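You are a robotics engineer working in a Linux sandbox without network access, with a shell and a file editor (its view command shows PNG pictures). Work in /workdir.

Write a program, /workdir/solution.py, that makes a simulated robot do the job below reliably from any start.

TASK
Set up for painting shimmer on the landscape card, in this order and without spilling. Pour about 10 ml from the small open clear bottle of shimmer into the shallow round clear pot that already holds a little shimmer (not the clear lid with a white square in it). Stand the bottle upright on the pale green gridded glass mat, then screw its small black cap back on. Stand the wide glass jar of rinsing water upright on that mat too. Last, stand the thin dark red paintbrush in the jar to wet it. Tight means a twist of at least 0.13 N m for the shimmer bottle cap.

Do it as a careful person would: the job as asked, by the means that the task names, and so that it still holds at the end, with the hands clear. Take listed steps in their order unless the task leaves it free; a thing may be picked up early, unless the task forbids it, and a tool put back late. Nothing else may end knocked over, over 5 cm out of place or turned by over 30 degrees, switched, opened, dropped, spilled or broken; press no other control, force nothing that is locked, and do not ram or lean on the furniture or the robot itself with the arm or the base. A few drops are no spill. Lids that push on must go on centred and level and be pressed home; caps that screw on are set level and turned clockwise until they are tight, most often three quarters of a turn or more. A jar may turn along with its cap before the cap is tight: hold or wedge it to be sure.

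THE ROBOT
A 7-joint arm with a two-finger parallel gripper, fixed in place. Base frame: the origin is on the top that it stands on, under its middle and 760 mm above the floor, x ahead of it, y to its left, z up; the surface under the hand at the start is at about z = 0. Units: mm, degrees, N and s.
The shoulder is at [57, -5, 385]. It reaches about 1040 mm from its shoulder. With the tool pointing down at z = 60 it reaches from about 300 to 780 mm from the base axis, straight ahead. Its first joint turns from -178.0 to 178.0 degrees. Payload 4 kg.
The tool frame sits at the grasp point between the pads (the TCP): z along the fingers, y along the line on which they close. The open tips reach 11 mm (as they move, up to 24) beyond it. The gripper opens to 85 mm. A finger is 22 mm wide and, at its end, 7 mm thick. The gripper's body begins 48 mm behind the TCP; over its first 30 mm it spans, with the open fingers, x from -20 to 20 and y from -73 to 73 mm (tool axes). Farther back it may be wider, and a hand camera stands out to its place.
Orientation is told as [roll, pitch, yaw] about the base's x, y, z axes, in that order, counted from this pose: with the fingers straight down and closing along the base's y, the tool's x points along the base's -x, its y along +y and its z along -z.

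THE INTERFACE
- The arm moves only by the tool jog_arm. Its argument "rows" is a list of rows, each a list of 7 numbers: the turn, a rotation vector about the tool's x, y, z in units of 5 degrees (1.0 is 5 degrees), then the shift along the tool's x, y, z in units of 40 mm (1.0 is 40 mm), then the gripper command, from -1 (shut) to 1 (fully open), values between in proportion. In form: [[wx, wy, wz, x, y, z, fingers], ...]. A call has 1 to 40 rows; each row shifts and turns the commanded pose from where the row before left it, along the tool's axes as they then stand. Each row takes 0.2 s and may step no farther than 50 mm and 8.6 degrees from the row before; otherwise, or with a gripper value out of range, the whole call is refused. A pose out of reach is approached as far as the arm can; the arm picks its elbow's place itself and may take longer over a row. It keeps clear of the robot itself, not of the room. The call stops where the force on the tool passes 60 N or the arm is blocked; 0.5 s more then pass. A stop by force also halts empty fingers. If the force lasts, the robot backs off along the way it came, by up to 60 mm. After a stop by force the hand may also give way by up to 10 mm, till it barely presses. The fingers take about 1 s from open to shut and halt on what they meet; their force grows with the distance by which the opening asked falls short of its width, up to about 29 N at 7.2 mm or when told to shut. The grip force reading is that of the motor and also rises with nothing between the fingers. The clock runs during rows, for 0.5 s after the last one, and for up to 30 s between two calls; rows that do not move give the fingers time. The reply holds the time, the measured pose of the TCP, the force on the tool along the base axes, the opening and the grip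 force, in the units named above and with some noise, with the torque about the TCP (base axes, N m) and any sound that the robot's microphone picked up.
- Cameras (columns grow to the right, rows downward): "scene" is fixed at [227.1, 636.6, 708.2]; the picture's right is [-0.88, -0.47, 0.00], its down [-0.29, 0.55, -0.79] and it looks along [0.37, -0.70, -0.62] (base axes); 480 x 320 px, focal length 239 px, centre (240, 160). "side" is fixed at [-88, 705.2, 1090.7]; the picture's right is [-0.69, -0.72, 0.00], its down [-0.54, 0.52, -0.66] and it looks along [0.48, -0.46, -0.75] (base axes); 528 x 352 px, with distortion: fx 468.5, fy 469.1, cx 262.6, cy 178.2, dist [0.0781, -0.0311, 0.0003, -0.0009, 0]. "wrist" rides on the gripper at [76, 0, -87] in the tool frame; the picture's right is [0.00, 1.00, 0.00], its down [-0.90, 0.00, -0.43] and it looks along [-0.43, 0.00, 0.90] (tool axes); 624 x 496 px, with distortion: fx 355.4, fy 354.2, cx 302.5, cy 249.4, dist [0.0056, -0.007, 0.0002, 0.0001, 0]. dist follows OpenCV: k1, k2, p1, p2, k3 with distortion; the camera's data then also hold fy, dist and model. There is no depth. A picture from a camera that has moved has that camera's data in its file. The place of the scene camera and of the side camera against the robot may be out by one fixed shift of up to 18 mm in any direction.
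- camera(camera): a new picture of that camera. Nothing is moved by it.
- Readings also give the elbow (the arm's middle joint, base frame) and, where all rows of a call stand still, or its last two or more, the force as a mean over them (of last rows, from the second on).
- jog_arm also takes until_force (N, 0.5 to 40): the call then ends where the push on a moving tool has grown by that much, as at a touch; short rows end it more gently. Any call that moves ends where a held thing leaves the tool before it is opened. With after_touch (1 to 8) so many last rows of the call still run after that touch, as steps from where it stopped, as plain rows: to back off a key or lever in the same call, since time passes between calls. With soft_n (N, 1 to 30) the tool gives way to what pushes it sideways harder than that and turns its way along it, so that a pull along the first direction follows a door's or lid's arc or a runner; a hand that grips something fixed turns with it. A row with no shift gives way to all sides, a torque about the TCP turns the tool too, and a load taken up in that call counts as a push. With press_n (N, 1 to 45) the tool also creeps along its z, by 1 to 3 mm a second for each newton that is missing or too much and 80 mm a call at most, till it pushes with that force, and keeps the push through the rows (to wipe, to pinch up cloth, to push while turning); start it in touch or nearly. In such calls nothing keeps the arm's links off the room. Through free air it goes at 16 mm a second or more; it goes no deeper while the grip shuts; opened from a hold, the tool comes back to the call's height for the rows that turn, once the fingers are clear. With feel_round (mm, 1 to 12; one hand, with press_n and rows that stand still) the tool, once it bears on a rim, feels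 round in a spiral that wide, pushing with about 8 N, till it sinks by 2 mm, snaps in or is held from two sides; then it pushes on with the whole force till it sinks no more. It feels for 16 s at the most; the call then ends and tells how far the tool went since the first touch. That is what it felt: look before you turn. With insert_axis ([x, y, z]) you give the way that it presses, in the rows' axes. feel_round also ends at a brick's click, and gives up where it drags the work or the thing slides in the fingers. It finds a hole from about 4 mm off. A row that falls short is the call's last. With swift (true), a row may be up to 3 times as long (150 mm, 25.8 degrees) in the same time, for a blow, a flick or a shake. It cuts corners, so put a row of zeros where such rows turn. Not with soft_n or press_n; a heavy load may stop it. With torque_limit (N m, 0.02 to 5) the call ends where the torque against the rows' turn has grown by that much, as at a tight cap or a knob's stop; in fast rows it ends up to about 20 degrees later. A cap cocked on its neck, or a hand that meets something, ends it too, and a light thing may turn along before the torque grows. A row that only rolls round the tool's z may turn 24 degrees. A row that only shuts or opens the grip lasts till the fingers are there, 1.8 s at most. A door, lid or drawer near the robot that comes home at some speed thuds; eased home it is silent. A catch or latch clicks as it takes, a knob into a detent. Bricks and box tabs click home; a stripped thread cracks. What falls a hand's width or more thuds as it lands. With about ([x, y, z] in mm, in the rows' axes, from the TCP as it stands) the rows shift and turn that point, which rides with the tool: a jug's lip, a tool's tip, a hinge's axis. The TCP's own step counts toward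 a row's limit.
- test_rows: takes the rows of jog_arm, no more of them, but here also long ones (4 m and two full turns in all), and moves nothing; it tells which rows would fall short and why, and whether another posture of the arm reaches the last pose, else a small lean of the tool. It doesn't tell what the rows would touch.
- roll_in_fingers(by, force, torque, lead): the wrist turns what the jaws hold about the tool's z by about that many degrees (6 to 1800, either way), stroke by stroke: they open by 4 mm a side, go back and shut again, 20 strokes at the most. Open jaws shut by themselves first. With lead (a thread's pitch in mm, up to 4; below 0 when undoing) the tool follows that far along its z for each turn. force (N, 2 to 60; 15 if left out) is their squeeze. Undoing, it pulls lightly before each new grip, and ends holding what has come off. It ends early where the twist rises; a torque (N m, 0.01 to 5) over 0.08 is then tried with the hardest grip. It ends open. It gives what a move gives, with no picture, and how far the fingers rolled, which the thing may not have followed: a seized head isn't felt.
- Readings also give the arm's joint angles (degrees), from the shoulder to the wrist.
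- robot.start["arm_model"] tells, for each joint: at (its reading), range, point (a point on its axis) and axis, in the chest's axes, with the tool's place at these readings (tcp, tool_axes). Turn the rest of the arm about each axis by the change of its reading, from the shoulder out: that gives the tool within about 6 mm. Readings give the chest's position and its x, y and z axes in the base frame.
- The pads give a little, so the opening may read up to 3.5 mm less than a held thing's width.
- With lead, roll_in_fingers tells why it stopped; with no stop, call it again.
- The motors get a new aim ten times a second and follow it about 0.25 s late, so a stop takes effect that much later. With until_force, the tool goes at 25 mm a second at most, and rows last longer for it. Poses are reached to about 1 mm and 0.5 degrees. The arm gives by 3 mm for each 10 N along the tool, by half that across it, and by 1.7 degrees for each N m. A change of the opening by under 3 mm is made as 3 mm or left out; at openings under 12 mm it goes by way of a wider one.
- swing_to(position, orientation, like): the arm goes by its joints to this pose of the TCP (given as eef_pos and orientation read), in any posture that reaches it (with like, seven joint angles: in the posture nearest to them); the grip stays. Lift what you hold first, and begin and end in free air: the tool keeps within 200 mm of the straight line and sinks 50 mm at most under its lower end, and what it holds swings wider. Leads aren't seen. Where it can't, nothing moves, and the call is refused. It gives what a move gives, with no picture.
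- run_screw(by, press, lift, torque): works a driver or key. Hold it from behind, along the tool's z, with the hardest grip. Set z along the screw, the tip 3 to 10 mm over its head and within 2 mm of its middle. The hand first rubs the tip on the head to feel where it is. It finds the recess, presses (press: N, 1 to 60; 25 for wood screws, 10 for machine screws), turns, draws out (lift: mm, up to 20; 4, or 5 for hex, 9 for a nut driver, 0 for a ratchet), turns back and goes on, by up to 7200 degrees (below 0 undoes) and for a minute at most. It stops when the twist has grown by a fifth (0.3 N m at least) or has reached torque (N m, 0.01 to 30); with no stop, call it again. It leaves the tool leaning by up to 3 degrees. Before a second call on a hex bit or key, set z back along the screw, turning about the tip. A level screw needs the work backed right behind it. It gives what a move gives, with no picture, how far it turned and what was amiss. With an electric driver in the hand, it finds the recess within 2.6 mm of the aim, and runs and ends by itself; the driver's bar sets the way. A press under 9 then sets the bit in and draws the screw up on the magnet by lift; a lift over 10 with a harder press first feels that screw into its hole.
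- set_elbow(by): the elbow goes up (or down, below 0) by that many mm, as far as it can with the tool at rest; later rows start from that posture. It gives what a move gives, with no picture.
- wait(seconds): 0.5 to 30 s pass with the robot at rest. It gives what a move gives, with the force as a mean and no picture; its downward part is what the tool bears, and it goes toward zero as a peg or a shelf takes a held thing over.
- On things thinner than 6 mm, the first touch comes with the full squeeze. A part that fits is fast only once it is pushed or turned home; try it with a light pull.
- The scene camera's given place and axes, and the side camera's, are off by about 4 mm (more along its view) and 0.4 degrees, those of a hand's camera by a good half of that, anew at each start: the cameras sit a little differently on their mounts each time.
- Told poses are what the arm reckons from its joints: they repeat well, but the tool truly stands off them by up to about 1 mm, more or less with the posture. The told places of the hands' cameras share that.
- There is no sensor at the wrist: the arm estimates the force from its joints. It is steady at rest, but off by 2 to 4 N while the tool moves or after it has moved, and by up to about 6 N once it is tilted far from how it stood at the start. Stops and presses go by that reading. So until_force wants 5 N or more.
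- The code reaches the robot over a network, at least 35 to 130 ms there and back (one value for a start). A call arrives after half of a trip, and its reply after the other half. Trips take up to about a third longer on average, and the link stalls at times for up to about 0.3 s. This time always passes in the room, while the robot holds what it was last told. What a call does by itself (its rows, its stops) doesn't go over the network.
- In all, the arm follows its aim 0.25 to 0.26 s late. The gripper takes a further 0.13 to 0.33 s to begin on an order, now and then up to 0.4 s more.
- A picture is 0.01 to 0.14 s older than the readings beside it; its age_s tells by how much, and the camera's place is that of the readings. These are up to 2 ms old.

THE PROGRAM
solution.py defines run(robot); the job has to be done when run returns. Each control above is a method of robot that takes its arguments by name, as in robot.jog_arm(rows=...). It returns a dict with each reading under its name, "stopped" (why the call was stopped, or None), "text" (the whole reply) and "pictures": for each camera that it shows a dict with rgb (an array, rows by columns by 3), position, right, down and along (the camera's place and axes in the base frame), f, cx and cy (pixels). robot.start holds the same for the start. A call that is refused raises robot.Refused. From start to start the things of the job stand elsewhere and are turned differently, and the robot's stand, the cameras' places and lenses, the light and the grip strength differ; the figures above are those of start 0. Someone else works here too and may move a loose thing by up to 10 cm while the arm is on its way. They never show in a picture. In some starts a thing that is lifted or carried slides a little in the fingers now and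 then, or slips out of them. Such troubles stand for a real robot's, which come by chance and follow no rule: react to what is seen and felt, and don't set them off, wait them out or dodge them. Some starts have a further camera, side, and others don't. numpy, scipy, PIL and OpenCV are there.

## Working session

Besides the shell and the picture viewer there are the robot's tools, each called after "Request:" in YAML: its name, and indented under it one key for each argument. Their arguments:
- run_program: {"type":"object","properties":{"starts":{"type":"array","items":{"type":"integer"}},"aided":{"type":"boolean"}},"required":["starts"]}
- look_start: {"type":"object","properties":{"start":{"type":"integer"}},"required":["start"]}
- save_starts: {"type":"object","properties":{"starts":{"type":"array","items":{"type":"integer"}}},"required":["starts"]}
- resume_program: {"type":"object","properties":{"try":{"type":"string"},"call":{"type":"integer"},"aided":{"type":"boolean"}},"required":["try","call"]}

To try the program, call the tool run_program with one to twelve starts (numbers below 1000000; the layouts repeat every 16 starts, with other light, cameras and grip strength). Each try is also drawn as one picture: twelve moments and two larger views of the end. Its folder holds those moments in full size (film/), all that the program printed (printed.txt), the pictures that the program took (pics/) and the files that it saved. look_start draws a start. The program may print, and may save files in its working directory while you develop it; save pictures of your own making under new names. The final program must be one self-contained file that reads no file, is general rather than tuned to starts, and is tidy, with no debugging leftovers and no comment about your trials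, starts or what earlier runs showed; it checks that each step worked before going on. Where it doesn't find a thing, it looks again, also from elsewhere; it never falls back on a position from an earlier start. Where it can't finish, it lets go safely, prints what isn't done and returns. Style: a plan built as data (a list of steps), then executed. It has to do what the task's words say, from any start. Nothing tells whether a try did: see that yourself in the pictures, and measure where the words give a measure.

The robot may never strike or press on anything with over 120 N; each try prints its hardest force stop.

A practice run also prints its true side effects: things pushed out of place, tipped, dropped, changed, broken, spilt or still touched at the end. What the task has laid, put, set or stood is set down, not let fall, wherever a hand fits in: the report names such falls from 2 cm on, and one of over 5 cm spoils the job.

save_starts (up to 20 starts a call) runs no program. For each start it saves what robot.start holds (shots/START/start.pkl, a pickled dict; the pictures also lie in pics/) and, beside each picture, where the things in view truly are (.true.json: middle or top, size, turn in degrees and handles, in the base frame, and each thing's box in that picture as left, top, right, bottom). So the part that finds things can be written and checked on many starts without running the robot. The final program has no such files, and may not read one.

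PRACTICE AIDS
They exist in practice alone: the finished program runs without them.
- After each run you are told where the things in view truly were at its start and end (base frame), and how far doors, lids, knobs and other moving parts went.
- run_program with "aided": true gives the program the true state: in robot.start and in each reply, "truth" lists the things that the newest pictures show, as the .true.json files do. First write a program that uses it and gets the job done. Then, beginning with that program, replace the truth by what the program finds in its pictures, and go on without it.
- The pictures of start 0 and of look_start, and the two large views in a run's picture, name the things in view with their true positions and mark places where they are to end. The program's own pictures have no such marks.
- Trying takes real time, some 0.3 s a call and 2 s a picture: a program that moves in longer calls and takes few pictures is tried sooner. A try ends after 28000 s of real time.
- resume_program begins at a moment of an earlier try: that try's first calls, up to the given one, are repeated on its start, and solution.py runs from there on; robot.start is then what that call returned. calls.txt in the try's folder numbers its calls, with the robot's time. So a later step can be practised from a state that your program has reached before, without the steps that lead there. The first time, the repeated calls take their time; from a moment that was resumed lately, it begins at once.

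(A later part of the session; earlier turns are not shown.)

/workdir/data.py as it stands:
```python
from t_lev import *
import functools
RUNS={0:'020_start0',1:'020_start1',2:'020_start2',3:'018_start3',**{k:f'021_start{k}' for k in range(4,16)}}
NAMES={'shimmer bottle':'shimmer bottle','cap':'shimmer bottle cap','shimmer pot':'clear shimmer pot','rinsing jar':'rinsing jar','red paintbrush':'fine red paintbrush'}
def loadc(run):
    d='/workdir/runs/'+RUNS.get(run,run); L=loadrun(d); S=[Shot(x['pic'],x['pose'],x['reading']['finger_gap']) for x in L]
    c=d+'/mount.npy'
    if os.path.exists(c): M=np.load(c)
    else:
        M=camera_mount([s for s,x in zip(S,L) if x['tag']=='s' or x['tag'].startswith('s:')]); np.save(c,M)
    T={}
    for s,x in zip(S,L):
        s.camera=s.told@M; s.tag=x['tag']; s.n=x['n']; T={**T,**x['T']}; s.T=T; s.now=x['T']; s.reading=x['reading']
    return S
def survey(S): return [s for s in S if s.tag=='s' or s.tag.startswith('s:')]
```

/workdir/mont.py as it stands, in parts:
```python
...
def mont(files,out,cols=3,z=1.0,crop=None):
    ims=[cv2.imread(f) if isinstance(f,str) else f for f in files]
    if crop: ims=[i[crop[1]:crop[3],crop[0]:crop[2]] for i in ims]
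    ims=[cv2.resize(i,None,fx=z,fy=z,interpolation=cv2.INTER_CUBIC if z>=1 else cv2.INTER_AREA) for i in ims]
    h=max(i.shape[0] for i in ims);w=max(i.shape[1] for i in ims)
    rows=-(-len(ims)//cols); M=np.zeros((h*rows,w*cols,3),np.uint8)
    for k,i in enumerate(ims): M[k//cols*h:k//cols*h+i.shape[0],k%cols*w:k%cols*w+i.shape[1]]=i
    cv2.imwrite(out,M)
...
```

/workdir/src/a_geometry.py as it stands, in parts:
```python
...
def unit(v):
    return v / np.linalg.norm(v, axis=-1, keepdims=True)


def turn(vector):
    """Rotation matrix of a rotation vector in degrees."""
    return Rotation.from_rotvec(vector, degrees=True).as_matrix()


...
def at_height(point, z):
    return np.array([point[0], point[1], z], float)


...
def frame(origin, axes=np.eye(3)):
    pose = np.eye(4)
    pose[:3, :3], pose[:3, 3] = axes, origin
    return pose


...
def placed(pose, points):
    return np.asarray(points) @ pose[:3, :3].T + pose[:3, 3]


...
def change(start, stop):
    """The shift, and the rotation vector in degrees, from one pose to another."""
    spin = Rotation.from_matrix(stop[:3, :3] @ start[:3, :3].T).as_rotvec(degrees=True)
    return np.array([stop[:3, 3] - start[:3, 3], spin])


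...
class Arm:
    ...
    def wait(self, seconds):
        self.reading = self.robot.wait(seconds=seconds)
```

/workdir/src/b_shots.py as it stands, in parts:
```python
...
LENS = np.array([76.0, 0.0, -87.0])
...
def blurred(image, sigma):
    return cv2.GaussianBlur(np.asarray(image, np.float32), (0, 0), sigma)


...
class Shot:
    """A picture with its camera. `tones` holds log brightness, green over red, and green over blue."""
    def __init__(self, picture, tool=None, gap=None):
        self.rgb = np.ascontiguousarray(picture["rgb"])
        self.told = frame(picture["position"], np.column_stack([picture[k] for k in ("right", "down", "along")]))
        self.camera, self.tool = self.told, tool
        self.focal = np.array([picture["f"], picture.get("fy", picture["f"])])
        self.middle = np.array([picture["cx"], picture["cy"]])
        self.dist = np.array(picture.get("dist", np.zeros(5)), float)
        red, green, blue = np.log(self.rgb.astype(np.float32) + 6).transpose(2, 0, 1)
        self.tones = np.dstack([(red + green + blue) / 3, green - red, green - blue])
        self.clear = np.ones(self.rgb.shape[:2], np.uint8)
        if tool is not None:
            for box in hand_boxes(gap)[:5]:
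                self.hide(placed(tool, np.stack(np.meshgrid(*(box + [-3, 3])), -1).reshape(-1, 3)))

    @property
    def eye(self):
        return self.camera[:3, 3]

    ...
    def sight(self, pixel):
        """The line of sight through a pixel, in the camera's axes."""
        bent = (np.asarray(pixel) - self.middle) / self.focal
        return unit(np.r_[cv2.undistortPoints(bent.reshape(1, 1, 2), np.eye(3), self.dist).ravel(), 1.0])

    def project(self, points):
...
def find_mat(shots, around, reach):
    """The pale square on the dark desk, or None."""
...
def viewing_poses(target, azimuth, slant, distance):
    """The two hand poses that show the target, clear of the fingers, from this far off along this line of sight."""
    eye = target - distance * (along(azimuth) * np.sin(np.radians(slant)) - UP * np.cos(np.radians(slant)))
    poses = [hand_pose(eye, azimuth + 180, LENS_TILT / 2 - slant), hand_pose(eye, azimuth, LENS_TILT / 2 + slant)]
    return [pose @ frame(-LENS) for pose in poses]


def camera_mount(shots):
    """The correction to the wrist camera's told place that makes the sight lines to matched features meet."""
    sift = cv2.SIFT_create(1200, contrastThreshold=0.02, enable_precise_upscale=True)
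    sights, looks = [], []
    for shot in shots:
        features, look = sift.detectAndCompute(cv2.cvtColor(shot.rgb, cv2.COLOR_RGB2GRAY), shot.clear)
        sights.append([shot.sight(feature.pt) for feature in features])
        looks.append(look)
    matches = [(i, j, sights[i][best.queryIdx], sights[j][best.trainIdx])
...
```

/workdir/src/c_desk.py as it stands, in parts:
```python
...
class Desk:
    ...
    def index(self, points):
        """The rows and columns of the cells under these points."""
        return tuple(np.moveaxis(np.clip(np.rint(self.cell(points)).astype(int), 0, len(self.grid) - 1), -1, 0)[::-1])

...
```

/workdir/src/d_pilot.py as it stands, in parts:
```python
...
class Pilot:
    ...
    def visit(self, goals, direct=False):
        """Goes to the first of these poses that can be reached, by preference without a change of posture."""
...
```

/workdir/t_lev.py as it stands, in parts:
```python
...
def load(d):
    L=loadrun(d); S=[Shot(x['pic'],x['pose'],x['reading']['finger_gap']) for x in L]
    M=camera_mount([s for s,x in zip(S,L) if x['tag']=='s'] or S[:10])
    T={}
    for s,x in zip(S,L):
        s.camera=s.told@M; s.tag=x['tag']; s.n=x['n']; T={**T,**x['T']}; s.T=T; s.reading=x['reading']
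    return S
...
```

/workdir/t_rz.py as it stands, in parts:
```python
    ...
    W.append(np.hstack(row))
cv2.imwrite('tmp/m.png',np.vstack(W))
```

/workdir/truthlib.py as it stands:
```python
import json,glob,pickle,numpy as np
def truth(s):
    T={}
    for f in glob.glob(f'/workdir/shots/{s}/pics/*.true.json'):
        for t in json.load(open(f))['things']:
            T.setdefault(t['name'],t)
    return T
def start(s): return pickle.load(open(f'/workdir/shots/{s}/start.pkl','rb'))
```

```bash
cd /workdir && python - <<'EOF'
from data import *
ims=[]
for k in (10,13):
    S=survey(loadc(k)); m=np.mean([s.tones[...,0] for s in S],0); print(np.linalg.inv(S[0].tool)@S[0].told, S[0].focal,S[0].middle, [s.reading['finger_gap'] for s in S])
    im=np.clip((m-2.3)/2.4*255,0,255).astype(np.uint8)[270:]; im=cv2.resize(im,None,fx=3,fy=3,interpolation=cv2.INTER_CUBIC); im=cv2.cvtColor(im,8)
    for x in range(0,624,20): cv2.putText(im,str(x),(x*3-8,12),0,.35,(0,0,255)); im[14:20,x*3+1]=(0,0,255)
    for y in range(280,496,20): cv2.putText(im,str(y),(0,(y-270)*3+4),0,.35,(0,0,255)); im[(y-270)*3+1,26:34]=(0,0,255)
    ims.append(im)
mont(ims,'tmp/m.png',1)
EOF
```

```text
[[-2.56494008e-03 -9.02621199e-01 -4.30446508e-01  7.46827478e+01]
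 [ 1.00006032e+00 -1.96501750e-03 -1.80926953e-03  1.91992048e-02]
 [ 7.96080396e-04 -4.30463145e-01  9.02671585e-01 -8.59380405e+01]
 [ 0.00000000e+00  0.00000000e+00  0.00000000e+00  1.00000000e+00]] [355.4 354.2] [302.5 249.4] [85.2, 85.2, 85.2, 85.2, 85.2, 85.2, 85.2, 85.2, 85.2, 85.2]
[[ 2.37820039e-04 -9.02699573e-01 -4.30236287e-01  7.57788015e+01]
 [ 1.00007780e+00  3.19718639e-04 -2.63615674e-04 -9.21198216e-01]
 [ 3.72141982e-04 -4.30355816e-01  9.02679654e-01 -8.61279550e+01]
 [ 0.00000000e+00  0.00000000e+00  0.00000000e+00  1.00000000e+00]] [355.4 354.2] [302.5 249.4] [85.1, 85.1, 85.1, 85.1, 85.1, 85.1, 85.1, 85.1, 85.1, 85.1]
```

View /workdir/tmp/m.png

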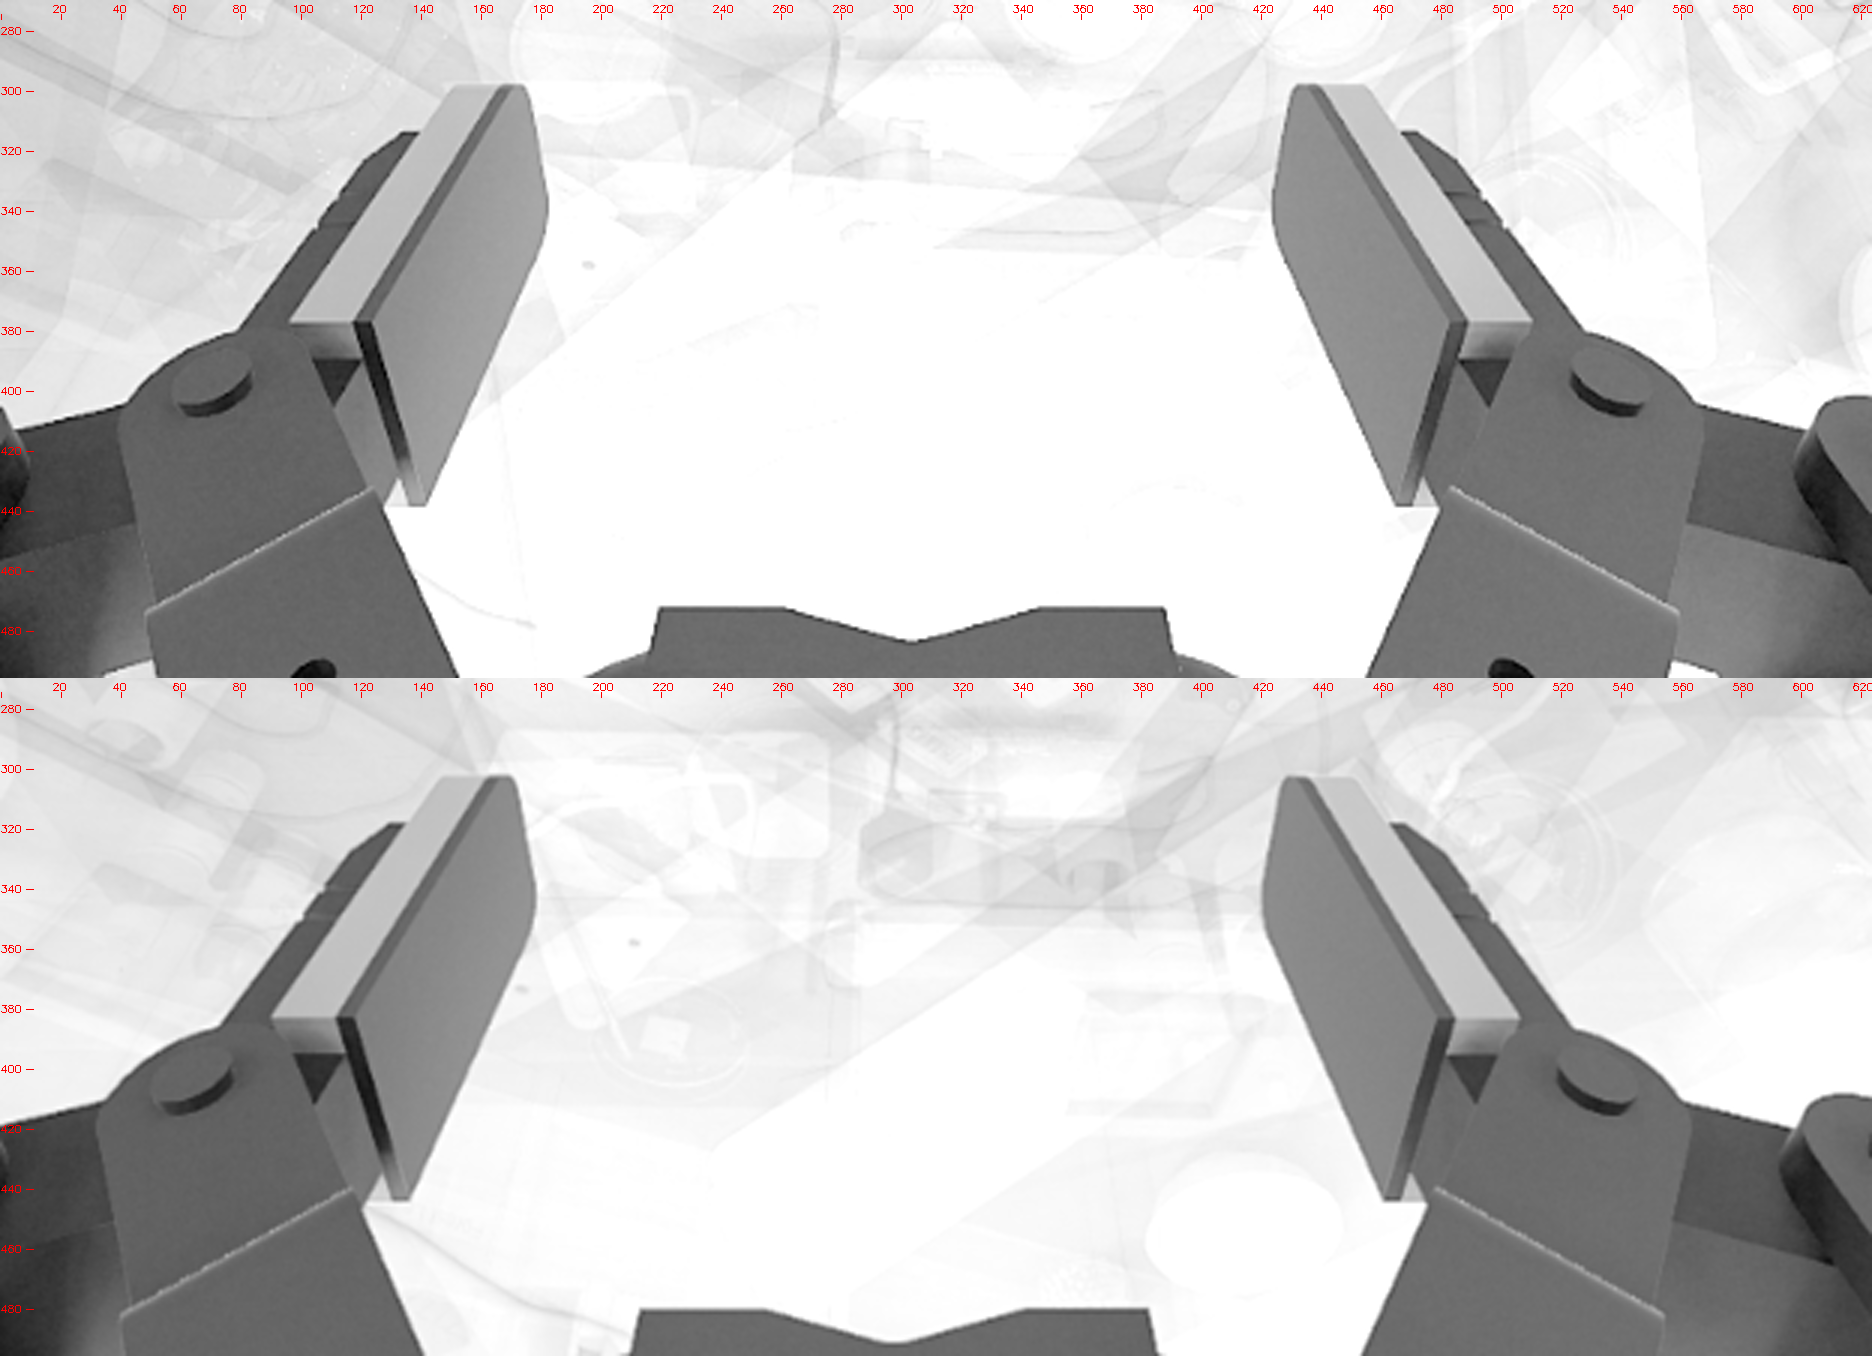

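```bash
cd /workdir && python - <<'EOF'
from data import *
np.set_printoptions(suppress=True,linewidth=200)
for k in (10,13):
    S=loadc(k); X=np.array([np.linalg.inv(s.tool)@s.told for s in S]); 
    print(k,X[:14,:3,3].round(1).tolist()); print(X[:,:3,3].mean(0).round(2),X[:,:3,3].std(0).round(2))
    r=np.array([change(X[0],x)[1] for x in X]); print(r.mean(0).round(2),r.std(0).round(2))
for k in RUNS:
    M=np.load(f'runs/{RUNS[k]}/mount.npy'); S=loadc(k); X=np.array([np.linalg.inv(s.tool)@s.told for s in S]); print(k,change(np.eye(4),M).round(2).ravel(),X[:,:3,3].mean(0).round(2),S[0].focal,S[0].middle)
EOF
grep -n "camera" runs/021_start10/calls.txt | head -3; cat runs/021_start10/pics/001_wrist.json 2>/dev/null | head -c 900; ls runs/021_start10/pics | head -8
```

```text
10 [[74.7, 0.0, -85.9], [76.2, -0.5, -85.9], [74.7, -0.6, -86.4], [74.5, -0.8, -86.5], [74.1, -0.4, -86.5], [77.4, -0.2, -85.8], [76.3, -1.0, -86.0], [75.9, -0.9, -86.2], [75.0, -0.2, -85.8], [75.3, 0.6, -85.3], [75.4, -1.0, -85.8], [76.3, -0.4, -85.8], [77.3, -0.6, -85.9], [74.3, 1.1, -86.0]]
[ 75.5   -0.19 -86.04] [0.97 0.7  0.54]
[-0.06  0.01 -0.04] [0.06 0.05 0.04]
13 [[75.8, -0.9, -86.1], [76.6, 0.3, -85.8], [75.3, -0.7, -86.0], [75.4, 0.5, -85.6], [75.8, 0.9, -86.0], [76.3, 0.5, -86.1], [76.8, -0.2, -85.9], [76.7, -0.5, -86.2], [76.3, -0.9, -85.8], [75.7, -0.7, -85.8], [76.9, -0.7, -86.1], [74.2, -0.3, -86.9], [76.9, 1.0, -85.8], [74.6, 0.6, -86.6]]
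[ 75.65  -0.05 -86.12] [0.84 0.65 0.29]
[-0.02 -0.01  0.03] [0.04 0.04 0.04]
0 [-0.68 -0.36 -0.92 -0.17 -0.24  0.05] [ 75.81   0.11 -86.26] [355.4 354.2] [302.5 249.4]
1 [-0.9   0.4  -2.43 -0.25  0.33  0.02] [ 75.82  -0.06 -85.99] [355.4 354.2] [302.5 249.4]
2 [ 2.01  1.78  2.24 -0.07  0.07 -0.03] [ 75.85   0.09 -86.1 ] [355.4 354.2] [302.5 249.4]
3 [-1.55 -4.11  0.87 -0.09 -0.05 -0.27] [ 75.66  -0.33 -86.27] [355.4 354.2] [302.5 249.4]
4 [ 0.83  1.21 -1.93  0.08  0.3  -0.24] [ 75.66   0.13 -85.91] [355.4 354.2] [302.5 249.4]
5 [ 1.93  0.01 -3.55 -0.18 -0.15 -0.08] [ 75.46  -0.15 -86.12] [355.4 354.2] [302.5 249.4]
6 [-0.67  1.25 -0.38 -0.12 -0.01 -0.23] [ 75.43   0.19 -85.62] [355.4 354.2] [302.5 249.4]
7 [ 0.88 -1.87  3.94 -0.02  0.15  0.04] [ 75.8    0.18 -85.65] [355.4 354.2] [302.5 249.4]
8 [ 1.2   0.95 -2.07 -0.11  0.03 -0.21] [ 75.6  -0.1 -85.9] [355.4 354.2] [302.5 249.4]
9 [-0.36  0.44 -0.91  0.04  0.22 -0.24] [ 75.6   -0.17 -85.89] [355.4 354.2] [302.5 249.4]
10 [ 3.45  1.22 -0.1  -0.42 -0.47  0.15] [ 75.5   -0.19 -86.04] [355.4 354.2] [302.5 249.4]
11 [-3.44 -0.53 -0.06 -0.14 -0.25 -0.25] [ 75.56  -0.05 -86.25] [355.4 354.2] [302.5 249.4]
12 [ 0.84 -2.36 -0.49  0.09  0.09 -0.18] [ 75.39   0.34 -85.94] [355.4 354.2] [302.5 249.4]
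13 [ 0.54  0.56 -1.64 -0.01  0.25 -0.07] [ 75.65  -0.05 -86.12] [355.4 354.2] [302.5 249.4]
14 [0.95 2.19 5.04 0.15 0.01 0.31] [ 75.59   0.01 -85.63] [355.4 354.2] [302.5 249.4]
15 [-0.81  0.99  5.78  0.1  -0.39  0.05] [ 75.71   0.22 -85.59] [355.4 354.2] [302.5 249.4]
4:4 8.6 s camera
6:6 12.6 s camera
8:8 15.9 s camera
000_scene.json
000_scene.png
000_side.json
000_side.png
000_wrist.json
000_wrist.png
005_wrist.json
005_wrist.png
```

```bash
cd /workdir && python - <<'EOF'
from data import *
np.set_printoptions(suppress=True,linewidth=200)
for k in (8,):
    S=loadc(k)
    for s in S[8:40]:
        X=np.linalg.inv(s.tool)@s.told; print(s.n,s.tag,X[:3,3].round(1),((placed(s.tool,[76,0,-87])-s.told[:3,3])).round(1),s.reading['eef_pos'],s.reading['orientation'])
from truthlib import start
for k in (0,1,2,3,8):
    st=start(k); p=st['pictures']['wrist']; T=frame(st['eef_pos'],Rotation.from_euler('xyz',st['orientation'],degrees=True).as_matrix()@FINGERS_DOWN); print(placed(np.linalg.inv(T),p['position']).round(2),st['eef_pos'],p['position'])
EOF
```

```text
20 s:views [ 77.6   0.  -85.9] [ 1.  -0.8  1.5] [485.2, 127.5, 365.2] [-0.2, -15.5, -38.8]
22 s:views [ 74.4   0.7 -86.3] [ 0.8 -0.7  1.6] [306.8, 132.0, 313.6] [0.1, 40.9, 96.2]
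24 pour/pot:close_views [ 76.7   0.5 -85.5] [ 0.6 -0.5  1.6] [199.5, 440.5, 195.8] [0.2, -5.2, 1.3]
26 pour/bottle:close_views [ 77.    0.8 -86.4] [ 0.6 -0.8  1. ] [473.1, 578.8, 169.8] [0.0, -25.5, 0.2]
28 pour/bottle:close_views [ 75.5   0.9 -85.7] [ 1.1 -0.8  0.9] [528.6, 532.0, 169.3] [0.0, -25.1, 100.4]
32 pour:fetch [ 74.2  -1.2 -86.3] [ 1.3 -0.4  1.9] [477.1, 523.8, 80.7] [-0.3, 54.9, -128.5]
37 pour:pour [ 74.5  -1.1 -86.2] [ 1.  -0.5  1.7] [520.0, 578.4, 31.8] [0.3, 54.9, -128.0]
40 pour:regrasp [ 74.5  -0.8 -86.9] [ 1.  -0.6  1.3] [177.8, 436.9, 65.6] [0.4, 55.0, -166.2]
42 pour:pour [ 74.6  -0.9 -85.9] [ 1.  -0.6  1.6] [158.1, 431.9, 71.2] [-0.1, 25.2, -166.5]
44 pour:regrasp [ 75.   -0.3 -85.8] [ 0.9 -0.1  1.3] [150.0, 430.2, 55.7] [-0.1, 5.0, -166.7]
48 pour:pour [ 75.6  -0.8 -85.7] [ 1.1 -0.6  1. ] [146.1, 429.4, 51.4] [-0.3, -26.0, -166.4]
50 pour:pour [ 75.7  -0.8 -85.7] [ 1.  -0.6  1.1] [146.1, 429.4, 51.4] [-0.3, -25.9, -166.4]
52 pour:pour [ 74.4  -0.7 -87.1] [ 1.2 -0.4  1.3] [178.2, 437.0, 66.8] [0.3, 54.8, -166.3]
60 stand_bottle/bottle:close_views [ 74.3  -0.6 -86.9] [ 1.  -0.5  1.3] [136.6, 399.9, 105.9] [0.2, 51.2, -179.0]
62 stand_bottle/bottle:close_views [ 75.5   0.8 -85.5] [ 1.  -1.   1.2] [281.5, 355.2, 174.7] [0.0, -25.2, 101.0]
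64 screw_cap/cap:close_views [ 74.8   1.2 -85.7] [ 1.  -0.8  1.7] [441.5, 118.8, 137.2] [0.1, 30.9, 64.7]
68 screw_cap:fetch [ 74.9  -0.9 -86. ] [ 1.2 -0.8  1. ] [400.0, 28.9, 111.1] [0.2, -0.2, -175.1]
73 screw_cap:screw_cap [ 74.9  -0.3 -85.6] [ 1.1 -0.2  1.4] [400.0, 30.4, 26.2] [0.0, 0.0, -175.0]
76 screw_cap:screw_cap [ 75.   -0.6 -85.6] [ 1.  -0.5  1.4] [271.3, 403.4, 122.5] [-0.1, 0.0, -175.0]
78 screw_cap:regrasp [ 74.5  -0.9 -85.4] [ 1.6 -0.7  1.6] [244.6, 400.2, 122.9] [-0.1, 0.1, -175.0]
81 screw_cap:regrasp [ 74.8  -0.6 -85.4] [ 1.2 -0.5  1.6] [272.1, 402.8, 97.4] [0.0, 0.0, -175.0]
82 screw_cap:screw_cap [ 74.8  -0.6 -85.4] [ 1.2 -0.5  1.6] [272.1, 402.8, 97.4] [0.0, 0.0, -175.0]
86 screw_cap:screw_cap [ 76.5   0.5 -85.7] [ 0.5 -0.5  1.3] [272.0, 402.8, 96.8] [0.0, -0.2, -3.9]
94 screw_cap:screw_cap [ 76.9   0.6 -85.7] [ 0.8 -0.7  1.3] [271.6, 401.2, 96.2] [-0.1, -0.2, -8.3]
101 screw_cap:screw_cap [ 76.6   0.5 -85.8] [ 0.7 -0.4  1.2] [271.6, 401.0, 117.2] [-0.1, 0.0, 11.8]
106 screw_cap:screw_cap [ 76.7   1.  -85.7] [ 0.9 -0.8  1.3] [272.0, 400.6, 105.4] [0.1, 0.0, 11.5]
108 screw_cap:screw_cap [ 76.8  -0.1 -85.8] [ 0.8 -0.3  1.2] [271.7, 401.8, 105.2] [0.0, -0.1, -28.2]
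110 screw_cap:screw_cap [ 76.5  -0.6 -85.7] [ 0.8 -0.2  1.3] [272.1, 402.1, 105.2] [-0.1, 0.1, -68.2]
117 screw_cap/bottle:close_views [ 77.4   0.9 -86.2] [ 0.9 -0.8  1.4] [223.6, 400.7, 174.4] [-0.1, -25.2, 1.3]
119 screw_cap/bottle:close_views [ 75.2  -0.5 -85.2] [ 1.  -0.1  1.7] [377.8, 317.9, 106.8] [0.0, 50.6, -38.8]
121 stand_jar/jar:close_views [ 75.4  -0.2 -85.2] [ 1.  -0.8  1.4] [264.7, 538.1, 185.4] [0.3, -25.2, 151.5]
123 stand_jar/jar:close_views [ 75.6   0.5 -85.8] [ 0.7 -0.8  0.9] [232.6, 514.0, 185.5] [0.1, -25.3, 101.9]
[ 76.6  -0.3 -86.1] [543.2, 16.6, 350.4] [466.6  16.3 436.5]
[ 76.1  -1.3 -85.6] [454.2, 119.6, 313.5] [378.1 118.3 399.1]
[ 76.     0.63 -86.3 ] [518.4, 33.8, 310.0] [442.4  34.3 396.3]
[ 75.7  -0.9 -86.2] [155.9, 432.4, 389.7] [ 80.2 431.5 475.9]
[ 76.5    0.45 -85.7 ] [197.1, 415.8, 370.3] [120.6 416.1 456. ]
```

```bash
cd /workdir && grep -rn "camera" runs/00[2-6]_*/printed.txt | head -3; python - <<'EOF'
import re
s=open('src/b_shots.py').read()
s=s.replace('''        self.camera, self.tool = self.told, tool
''','''        if tool is not None:
            self.told[:3, 3] = placed(tool, LENS)
        self.camera, self.tool = self.told, tool
''')
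s=s[:s.index('def camera_mount')]+'''def feature_crossings(shots):
    """A function of the camera mount's correction: by how much the sight lines to matched features miss each other."""
    sift = cv2.SIFT_create(1200, contrastThreshold=0.02, enable_precise_upscale=True)
    sights, looks = [], []
    for shot in shots:
        features, look = sift.detectAndCompute(cv2.cvtColor(shot.rgb, cv2.COLOR_RGB2GRAY), shot.clear)
        sights.append([shot.sight(feature.pt) for feature in features])
        looks.append(look)
    matches = [(i, j, sights[i][best.queryIdx], sights[j][best.trainIdx])
               for i, j in itertools.combinations([k for k, seen in enumerate(sights) if len(seen) > 1], 2)
               if np.linalg.norm(shots[i].eye - shots[j].eye) > 60
               for best, second in cv2.BFMatcher().knnMatch(looks[i], looks[j], k=2)
               if best.distance < 0.7 * second.distance]
    if len(matches) < 30:
        return lambda mount: np.zeros(1)
    first, second, first_sight, second_sight = map(np.array, zip(*matches))
    told = np.array([shot.told for shot in shots])

    def crossings(mount):
        cameras = told @ mount
        a = np.einsum("nij,nj->ni", cameras[first, :3, :3], first_sight)
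        b = np.einsum("nij,nj->ni", cameras[second, :3, :3], second_sight)
        base, normal = cameras[second, :3, 3] - cameras[first, :3, 3], np.cross(a, b)
        depth = (np.cross(base, b) * normal).sum(1) / (normal * normal).sum(1)
        return (base * unit(normal)).sum(1), cameras[first, 2, 3] + depth * a[:, 2]

    miss, height = crossings(np.eye(4))
    sound = (np.abs(miss) < 15) & (height > -20) & (height < 100)
    DEBUG.append((crossings, sound))
    return lambda mount: crossings(mount)[0][sound] * np.sqrt(SIFTW / max(sound.sum(), 100))


SIFTW = 100
HAND_EDGES = (((-11.0, 42.55, -24.0), (-11.0, 42.55, 6.0)), ((-7.0, 42.55, 11.0), (7.0, 42.55, 11.0)),
              ((13.5, 17.5, -48.0), (13.5, 11.0, -48.0)))


def camera_mount(shots):
    """The correction to the wrist camera's told place that suits the open hand's outline and the desk's features."""
    crossings, lens = feature_crossings(shots), shots[0]
    image = blurred(np.mean([np.minimum(shot.tones[..., 0], 4.5) for shot in shots], 0), 0.8)
    ends = np.array(HAND_EDGES)
    ends = np.concatenate([ends, ends[:, ::-1] * [1, -1, 1]])
    points = placed(lens.tool, np.linspace(ends[:, 0], ends[:, 1], 8, axis=1))

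    def mount(fix):
        return frame(fix[:3], turn(fix[3:]))

    def pixels(fix):
        lens.camera = lens.told @ mount(fix)
        return lens.project(points)

    fix = np.zeros(6)
    for reach in (24, 8, 3):
        start, ticks = pixels(fix), np.arange(-reach, reach, 0.1)
        normals = unit(start[:, -1:] - start[:, :1])[..., ::-1] * [-1, 1]
        lines = (start[:, :, None] + ticks[:, None] * normals[:, :, None]).reshape(-1, len(ticks), 2).astype(np.float32)
        slope = ndimage.gaussian_filter1d(cv2.remap(image, lines, None, cv2.INTER_LINEAR, borderMode=cv2.BORDER_REPLICATE), 6, order=1)
        offsets, sharp = ticks[slope.argmax(1)].reshape(start.shape[:2]), slope.max(1) > 0.006

        def misses(fix):
            outline = ((pixels(fix) - start) * normals).sum(2) - offsets
            return np.r_[outline.ravel()[sharp], crossings(mount(fix)), fix[:3] / 2.5, fix[3:] / 0.25]

        fix = optimize.least_squares(misses, fix, loss="soft_l1").x
    DEBUG.append((((pixels(fix) - start) * normals).sum(2) - offsets, sharp, start + offsets[..., None] * normals))
    return mount(fix)
'''
open('src/b_shots.py','w').write(s)
EOF
cat > t_mount.py <<'EOF'
from data import *
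np.set_printoptions(suppress=True,linewidth=200)
ims=[]
for k in RUNS:
    S=survey(loadc(k)); DEBUG.clear(); old=np.load(f'runs/{RUNS[k]}/mount.npy'); M=camera_mount(S); res,sharp,pts=DEBUG[-1]; cr,sound=DEBUG[0]; m,h=cr(M); h=h[sound]
    print(k,change(np.eye(4),old).round(2).ravel(),change(np.eye(4),M).round(2).ravel(),np.median(res,1).round(1),sharp.sum(),'miss',np.median(np.abs(m[sound])).round(2),sound.sum(),'h',np.median(h[(h>2.5)&(h<12)]).round(1))
    if k in(10,13):
        im=cv2.cvtColor(cv2.resize(np.clip((np.mean([s.tones[...,0] for s in S],0)-2.3)/2.4*255,0,255).astype(np.uint8)[270:],None,fx=2,fy=2),8)
        for p in pts.reshape(-1,2): cv2.circle(im,(int(p[0]*2+1),int((p[1]-270)*2+1)),2,(0,0,255),-1)
        ims.append(im)
mont(ims,'tmp/m.png',1)
EOF
python t_mount.py
```

```text
runs/005_start1/printed.txt:15:#4 camera wrist c0
runs/005_start1/printed.txt:17:#6 camera wrist c1
runs/005_start1/printed.txt:23:#12 camera wrist c2
0 [-0.68 -0.36 -0.92 -0.17 -0.24  0.05] [-0.86 -2.28  1.11 -0.39 -0.22  0.02] [ 2.9 -1.8  0.3 -4.3 -4.2  0.2] 9 miss 0.59 604 h 5.3
1 [-0.9   0.4  -2.43 -0.25  0.33  0.02] [ 0.43  1.06  1.92  0.01  0.18 -0.01] [-5.1 -2.7 -0.  -6.6 -4.4  0.2] 9 miss 0.46 475 h 4.8
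2 [ 2.01  1.78  2.24 -0.07  0.07 -0.03] [ 1.84  1.97  2.56 -0.07  0.1  -0.04] [ 3.   1.7  1.5 -2.9  3.   1.9] 0 miss 0.32 769 h 6.0
3 [-1.55 -4.11  0.87 -0.09 -0.05 -0.27] [-1.02 -4.07  1.88 -0.04 -0.1  -0.28] [ -4.5  -3.3   3.7 -11.9  -7.1   3.8] 1 miss 0.36 433 h 5.4
4 [ 0.83  1.21 -1.93  0.08  0.3  -0.24] [ 0.8  -1.05 -0.43 -0.18  0.29 -0.25] [-0.2  3.   0.2 -2.9  0.7  0. ] 10 miss 0.35 520 h 5.0
5 [ 1.93  0.01 -3.55 -0.18 -0.15 -0.08] [ 1.52 -2.14 -0.95 -0.4  -0.12 -0.05] [ 1.5 -3.7  0.7  3.5  3.7  0. ] 10 miss 0.52 783 h 5.1
6 [-0.67  1.25 -0.38 -0.12 -0.01 -0.23] [-0.21 -0.03  1.46 -0.14 -0.04 -0.25] [ 1.8 -2.4 -0.   2.9 -0.3 -0.1] 10 miss 0.37 459 h 3.0
7 [ 0.88 -1.87  3.94 -0.02  0.15  0.04] [ 0.9  -1.81  4.25 -0.03  0.13  0.06] [-7.2 -3.3 12.7 -6.1 -5.2 11.5] 0 miss 0.32 687 h 3.9
8 [ 1.2   0.95 -2.07 -0.11  0.03 -0.21] [ 1.09 -0.92 -0.15 -0.36  0.02 -0.22] [-4.  -2.8  0.3  2.3 -1.6 -0.1] 10 miss 0.45 520 h 5.0
9 [-0.36  0.44 -0.91  0.04  0.22 -0.24] [-0.16 -1.09  0.4  -0.14  0.17 -0.2 ] [ 2.  -2.3  0.1  0.5 -3.8  0.1] 10 miss 0.37 618 h 4.6
10 [ 3.45  1.22 -0.1  -0.42 -0.47  0.15] [ 4.41  1.75  2.28 -0.28 -0.54  0.16] [-1.3  0.2  0.  -3.2  1.1  2. ] 9 miss 0.89 400 h 7.2
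11 [-3.44 -0.53 -0.06 -0.14 -0.25 -0.25] [-3.82 -2.5   1.76 -0.42 -0.2  -0.26] [ 4.   5.8 -0.  -8.7 -7.1  0.2] 9 miss 0.39 730 h 5.7
12 [ 0.84 -2.36 -0.49  0.09  0.09 -0.18] [ 0.94 -1.39 -0.32  0.2   0.04 -0.17] [-7.4 -6.7 19.7 -2.8 -8.4 19.2] 0 miss 0.32 590 h 5.5
13 [ 0.54  0.56 -1.64 -0.01  0.25 -0.07] [-0.09 -1.62 -0.61 -0.34  0.33 -0.1 ] [ 1.8 -1.   0.5 -0.5 -3.5  0.2] 9 miss 0.42 501 h 5.3
14 [0.95 2.19 5.04 0.15 0.01 0.31] [0.8  2.26 4.88 0.13 0.02 0.31] [ 3.   2.5 -0.8 -2.9 -2.9  1.4] 0 miss 0.4 767 h 5.5
15 [-0.81  0.99  5.78  0.1  -0.39  0.05] [-0.72  1.48  5.53  0.11 -0.41  0.05] [ 4.3  0.7 11.2 -1.9  0.8 11.7] 1 miss 0.3 857 h 5.4
```

View /workdir/tmp/m.png

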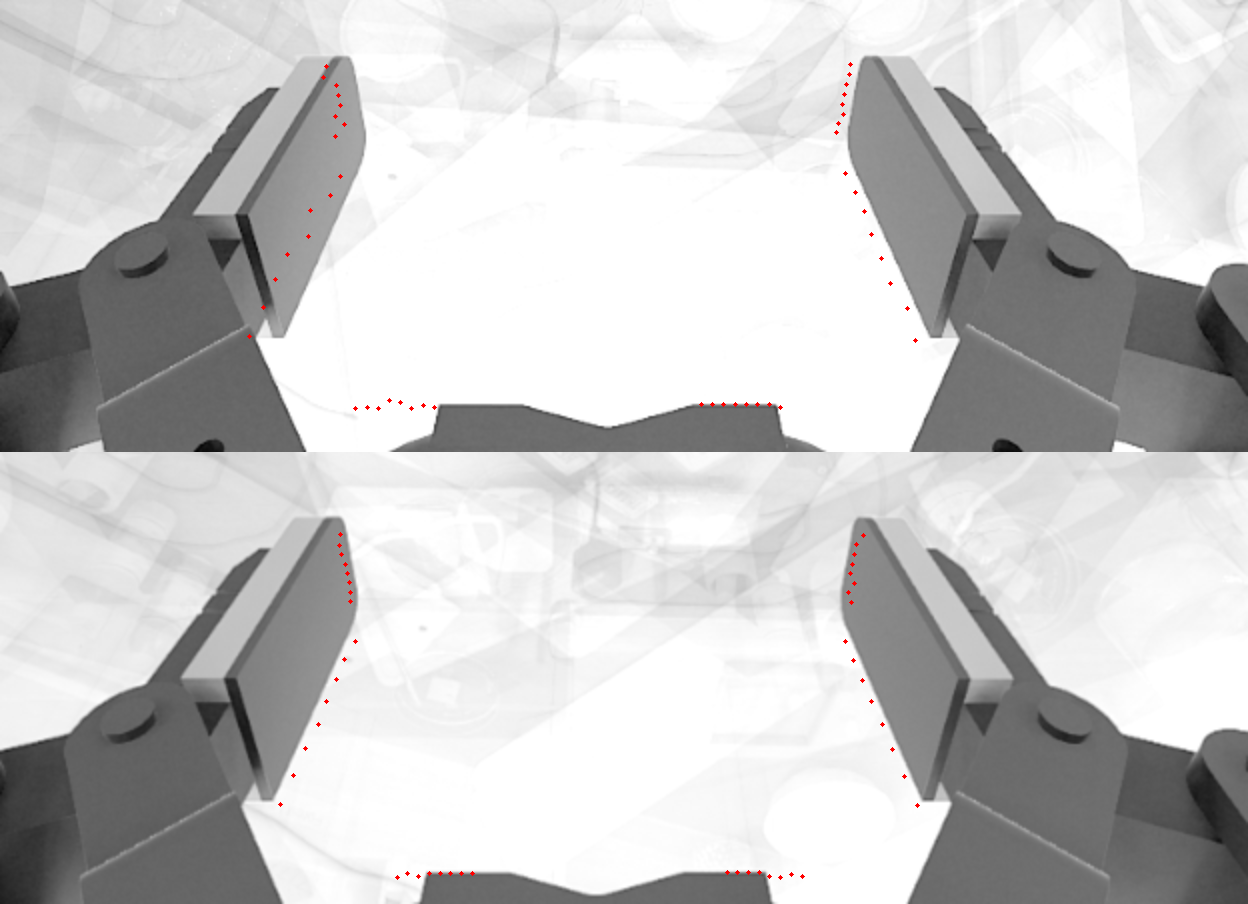

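```bash
cd /workdir && python - <<'EOF'
s=open('src/b_shots.py').read()
a=s.index('HAND_EDGES = '); b=s.index('def camera_mount')
s=s[:a]+'''HAND_EDGES = (((-11.0, 42.55, 6.0), (-11.0, 42.55, -22.0)), ((6.0, 42.55, 11.0), (-6.0, 42.55, 11.0)),
              ((13.5, 13.5, -48.0), (13.5, 9.0, -48.0)))


'''+s[b:]
open('src/b_shots.py','w').write(s)
EOF
python t_mount.py
```

```text
0 [-0.68 -0.36 -0.92 -0.17 -0.24  0.05] [-1.06 -1.8   1.62 -0.32 -0.19  0.02] [ 0.9 -2.   0.4  0.8 -1.9  0.2] 48 miss 0.57 604 h 5.5
1 [-0.9   0.4  -2.43 -0.25  0.33  0.02] [-1.39 -0.62  0.12 -0.35  0.42  0.  ] [ 0.7 -2.1  0.2  0.6 -1.9  0.3] 48 miss 0.43 475 h 4.8
2 [ 2.01  1.78  2.24 -0.07  0.07 -0.03] [ 1.28  1.15  4.06 -0.14  0.17 -0.01] [-0.   0.5  1.9 -0.   0.3 -0.4] 32 miss 0.37 769 h 5.9
3 [-1.55 -4.11  0.87 -0.09 -0.05 -0.27] [-1.8  -3.72  1.29 -0.03  0.01 -0.29] [ 0.  -0.   1.9  0.1 -0.1  1.8] 32 miss 0.35 433 h 5.5
4 [ 0.83  1.21 -1.93  0.08  0.3  -0.24] [-0.2  -0.4   0.29 -0.09  0.43 -0.24] [ 1.2 -1.8  0.5  0.9 -2.1  0.1] 48 miss 0.35 520 h 5.4
5 [ 1.93  0.01 -3.55 -0.18 -0.15 -0.08] [ 1.69 -0.85  0.41 -0.18 -0.11 -0.08] [ 0.9 -1.9  0.3  1.1 -1.9  0.3] 48 miss 0.56 783 h 5.2
6 [-0.67  1.25 -0.38 -0.12 -0.01 -0.23] [-0.72  0.51  2.06 -0.08  0.04 -0.26] [ 1.1 -2.   0.4  0.7 -2.   0.1] 48 miss 0.37 459 h 3.3
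7 [ 0.88 -1.87  3.94 -0.02  0.15  0.04] [ 0.49 -0.82  3.88  0.09  0.2   0.04] [ 0.1 -0.   2.5  0.2 -0.2 -2.3] 32 miss 0.35 687 h 4.1
8 [ 1.2   0.95 -2.07 -0.11  0.03 -0.21] [ 1.32 -0.49  0.27 -0.29 -0.   -0.22] [ 0.7 -1.9  0.3  0.8 -2.   0.2] 48 miss 0.4 520 h 5.1
9 [-0.36  0.44 -0.91  0.04  0.22 -0.24] [-0.02  0.03  1.63  0.04  0.17 -0.21] [ 1.2 -1.9  0.3  1.3 -1.9  0.3] 48 miss 0.35 618 h 4.8
10 [ 3.45  1.22 -0.1  -0.42 -0.47  0.15] [ 1.02  0.23  0.53 -0.55 -0.16  0.23] [ 1.5 -1.4  0.4 -0.  -2.5 -0. ] 45 miss 1.36 400 h 6.1
11 [-3.44 -0.53 -0.06 -0.14 -0.25 -0.25] [-3.44 -1.29  3.01 -0.22 -0.23 -0.26] [ 0.9 -1.9 -0.   1.  -1.6  0.5] 48 miss 0.38 730 h 5.8
12 [ 0.84 -2.36 -0.49  0.09  0.09 -0.18] [ 0.19 -1.24  0.16  0.23  0.16 -0.19] [-0.   0.2  1.4  0.1 -0.2 -1. ] 32 miss 0.33 590 h 5.6
13 [ 0.54  0.56 -1.64 -0.01  0.25 -0.07] [ 0.4  -0.39  0.68 -0.12  0.29 -0.11] [ 0.8 -2.   0.2  1.1 -1.9  0.4] 48 miss 0.34 501 h 5.3
14 [0.95 2.19 5.04 0.15 0.01 0.31] [-0.03  2.04  5.58  0.11  0.13  0.33] [-0.   0.2 -1.3  0.1  0.   0.6] 32 miss 0.52 767 h 5.5
15 [-0.81  0.99  5.78  0.1  -0.39  0.05] [-2.83  0.22  5.36 -0.04 -0.09  0.06] [-0.2  0.2  2.8  0.  -0.3 -0.2] 32 miss 0.33 857 h 4.6
```

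```bash
cd /workdir && python - <<'EOF'
from data import *
np.set_printoptions(suppress=True,linewidth=200)
for k in (10,0,5):
    S=survey(loadc(k)); DEBUG.clear(); M=camera_mount(S); cr,sound=DEBUG[0]; m,h=cr(M)
    cl={n:c.cell_contents for n,c in zip(cr.__code__.co_freevars,cr.__closure__)}; f,g=cl['first'],cl['second']
    print(k,[(int(i),int(j),int(w.sum()),round(float(np.median(m[w])),1),round(float(np.median(np.abs(m[w]-np.median(m[w])))),1)) for i,j in sorted(set(zip(f,g))) for w in [(f==i)&(g==j)&sound] if w.sum()>5])
    print([ (np.linalg.inv(s.tool)@s.told)[:3,:3].round(3)[0].tolist() for s in S][:3])
print(open('runs/021_start10/pics/005_wrist.json').read()[:700])
EOF
grep -E "^#([0-9]|1[0-9]|2[0-2]) " runs/021_start10/log.txt | grep -v camera | cut -c1-200
```

```text
10 [(0, 1, 75, 1.3, 0.3), (0, 2, 60, 3.9, 0.3), (1, 2, 85, 1.3, 0.2), (2, 4, 8, 1.6, 0.2), (2, 6, 6, 1.2, 0.3), (3, 4, 44, -0.8, 0.4), (4, 5, 30, 0.7, 0.5), (4, 6, 15, -1.0, 0.3), (5, 6, 18, 0.1, 0.6), (6, 7, 14, 1.3, 0.6), (7, 8, 21, 1.1, 0.8)]
[[-0.003, -0.903, -0.43], [-0.002, -0.903, -0.43], [-0.0, -0.903, -0.43]]
0 [(0, 1, 100, -0.0, 0.2), (0, 2, 98, 0.3, 0.2), (0, 7, 8, 1.8, 0.1), (1, 2, 140, 0.7, 0.2), (1, 8, 6, -0.9, 0.3), (1, 9, 17, -1.3, 0.2), (2, 7, 6, -2.2, 0.2), (2, 8, 7, 1.4, 0.3), (2, 9, 11, 1.6, 0.4), (3, 4, 21, -0.3, 0.5), (3, 5, 10, 0.5, 0.8), (4, 5, 48, 0.6, 0.6), (5, 6, 27, -0.3, 0.2), (5, 7, 6, 1.1, 4.1), (6, 7, 14, 0.2, 0.6), (7, 8, 50, -0.1, 0.2)]
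[[0.0, -0.903, -0.43], [-0.0, -0.903, -0.429], [-0.001, -0.903, -0.43]]
5 [(0, 1, 130, -0.3, 0.2), (0, 2, 160, -0.6, 0.2), (0, 6, 10, 2.4, 0.4), (0, 7, 10, 1.4, 0.4), (1, 2, 185, -0.2, 0.3), (2, 5, 6, -1.3, 0.6), (2, 6, 13, -2.3, 0.6), (2, 7, 6, -1.8, 0.1), (2, 8, 6, 2.3, 0.1), (3, 4, 33, -0.4, 0.5), (3, 5, 12, -0.5, 0.3), (4, 5, 62, -0.4, 0.5), (5, 6, 46, 0.9, 0.4), (6, 7, 38, 0.2, 0.7), (7, 8, 42, 0.3, 0.3), (8, 9, 7, -0.6, 0.7)]
[[0.001, -0.903, -0.43], [-0.002, -0.903, -0.43], [-0.001, -0.903, -0.43]]
{"position": [253.7, 422.7, 379.8], "right": [0.8701, 0.493, -0.0022], "down": [0.4159, -0.7316, 0.5402], "along": [0.2647, -0.4709, -0.8416], "f": 355.4, "cx": 302.5, "cy": 249.4, "fy": 354.2, "dist": [0.0056, -0.007, 0.0002, 0.0001, 0], "model": "radial", "age_s": 0.042}
#1 jog_arm  11 t 3.6 [305.6, 292.2, 250.6] [0.3, -0.1, -0.1] F [0.4, 0.4, 0.7] M [0.09, -0.08, -0.01] gap 85.2 0.1 q [10, 34, -57, 111, 35, 54, 95]
#2 swing_to  0 t 6.9 [332.5, 262.8, 252.9] [-0.2, -7.3, -60.3] F [-1.3, -1.0, 0.2] M [0.11, -0.09, -0.06] gap 85.2 0.1 q [24, 27, -35, 109, 27, 55, 46]
#3 jog_arm  4 t 8.4 [295.6, 348.9, 303.9] [-0.1, -7.2, -60.3] F [-1.1, -1.3, -0.3] M [0.24, -0.33, 0.05] gap 85.2 0.1 q [36, 28, -37, 96, 24, 68, 40]
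#5 jog_arm  16 t 12.5 [321.3, 306.3, 211.2] [0.0, -2.4, 49.4] F [-1.0, -0.1, 0.1] M [0.01, -0.28, -0.14] gap 85.2 0.1 q [10, 43, -62, 112, 49, 53, 133]
#7 jog_arm  12 t 15.8 [464.7, 250.8, 266.8] [0.1, 32.7, -20.7] F [-2.0, -0.5, -0.9] M [0.19, -0.34, -0.11] gap 85.2 0.2 q [-3, 58, -52, 68, 14, 88, 118]
#9 jog_arm  10 t 18.6 [165.8, 293.1, 313.5] [0.1, 40.5, 4.6] F [0.7, -0.7, -2.0] M [0.13, 0.06, -0.13] gap 85.2 0.1 q [6, 46, -65, 102, 5, 75, 112]
#11 jog_arm  8 t 21.1 [203.7, 404.7, 313.1] [-0.1, 40.6, -40.6] F [-0.7, -0.3, -0.7] M [0.13, -0.24, -0.12] gap 85.2 0.1 q [4, 40, -60, 108, -10, 46, 91]
#13 jog_arm  3 t 22.7 [152.6, 420.0, 324.1] [-0.1, 40.5, -40.6] F [-0.4, 0.5, -1.7] M [0.2, -0.06, -0.12] gap 85.2 0.0 q [8, 36, -62, 111, -12, 41, 86]
#14 swing_to  0 t 31.0 [299.6, 370.6, 261.2] [0.0, -15.5, 94.4] F [-0.9, 0.5, 0.1] M [0.02, -0.13, -0.1] gap 85.2 0.1 q [85, 26, 48, 114, 135, -48, 85]
#15 jog_arm  7 t 33.0 [300.2, 555.2, 364.3] [-0.1, -15.1, 94.4] F [-0.2, -0.9, 0.3] M [0.22, -0.09, -0.09] gap 85.2 0.1 q [88, 38, 49, 72, 139, -73, 56]
#17 jog_arm  8 t 35.5 [483.1, 496.5, 364.7] [0.0, -15.5, 49.6] F [-0.9, -0.2, 0.4] M [-0.03, -0.13, -0.09] gap 85.2 0.0 q [75, 46, 59, 63, 135, -75, 25]
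#19 jog_arm  8 t 37.9 [570.5, 325.0, 365.0] [0.2, -15.2, 4.6] F [-0.3, -0.5, 0.5] M [0.06, -0.03, -0.05] gap 85.2 0.2 q [70, 47, 73, 72, 136, -75, 0]
#21 jog_arm  8 t 40.4 [511.3, 142.6, 365.2] [-0.2, -15.4, -40.3] F [-1.3, -0.9, 0.6] M [0.14, -0.2, 0.09] gap 85.2 0.1 q [75, 45, 91, 93, 141, -74, -23]
```

```bash
cd /workdir && cp solution.py tmp/stub.py && cat > solution.py <<'EOF'
import sys; sys.path.insert(0,'/workdir')
from dev import *
def run(robot):
    J=Job(robot); arm=J.arm; shots=[Shot(p) for p in robot.start['pictures'].values()]
    mat=find_mat(shots,arm.chain.foot,900); arm.chain.lane=at_height(mat.centre-arm.chain.foot,0); b=J.pilot.bearing
    for sight in [(mat.centre,b+s,sl,d) for s,sl,d in ((-110,20,400),(0,15,300),(110,20,400),(60,30,280),(-60,30,280))]:
        J.pilot.visit(viewing_poses(*sight)); r0=arm.reading
        out=[]
        for k in range(3):
            l=robot.camera(camera='wrist'); p=l['pictures']['wrist']; out.append(p)
            if k==0: print(list(l))
            r=robot.wait(seconds=0.5)
            g=lambda q:cv2.cvtColor(np.ascontiguousarray(q['rgb']),cv2.COLOR_RGB2GRAY)[:280].astype(np.float32)
            print(k,p['age_s'],np.array(p['position']),p['along'],l.get('eef_pos'),r0['eef_pos'],r0['orientation'],np.round(cv2.phaseCorrelate(g(out[0]),g(p),cv2.createHanningWindow((624,280),cv2.CV_32F))[0],2)); r0=r
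EOF
```

```text
(no output)
```

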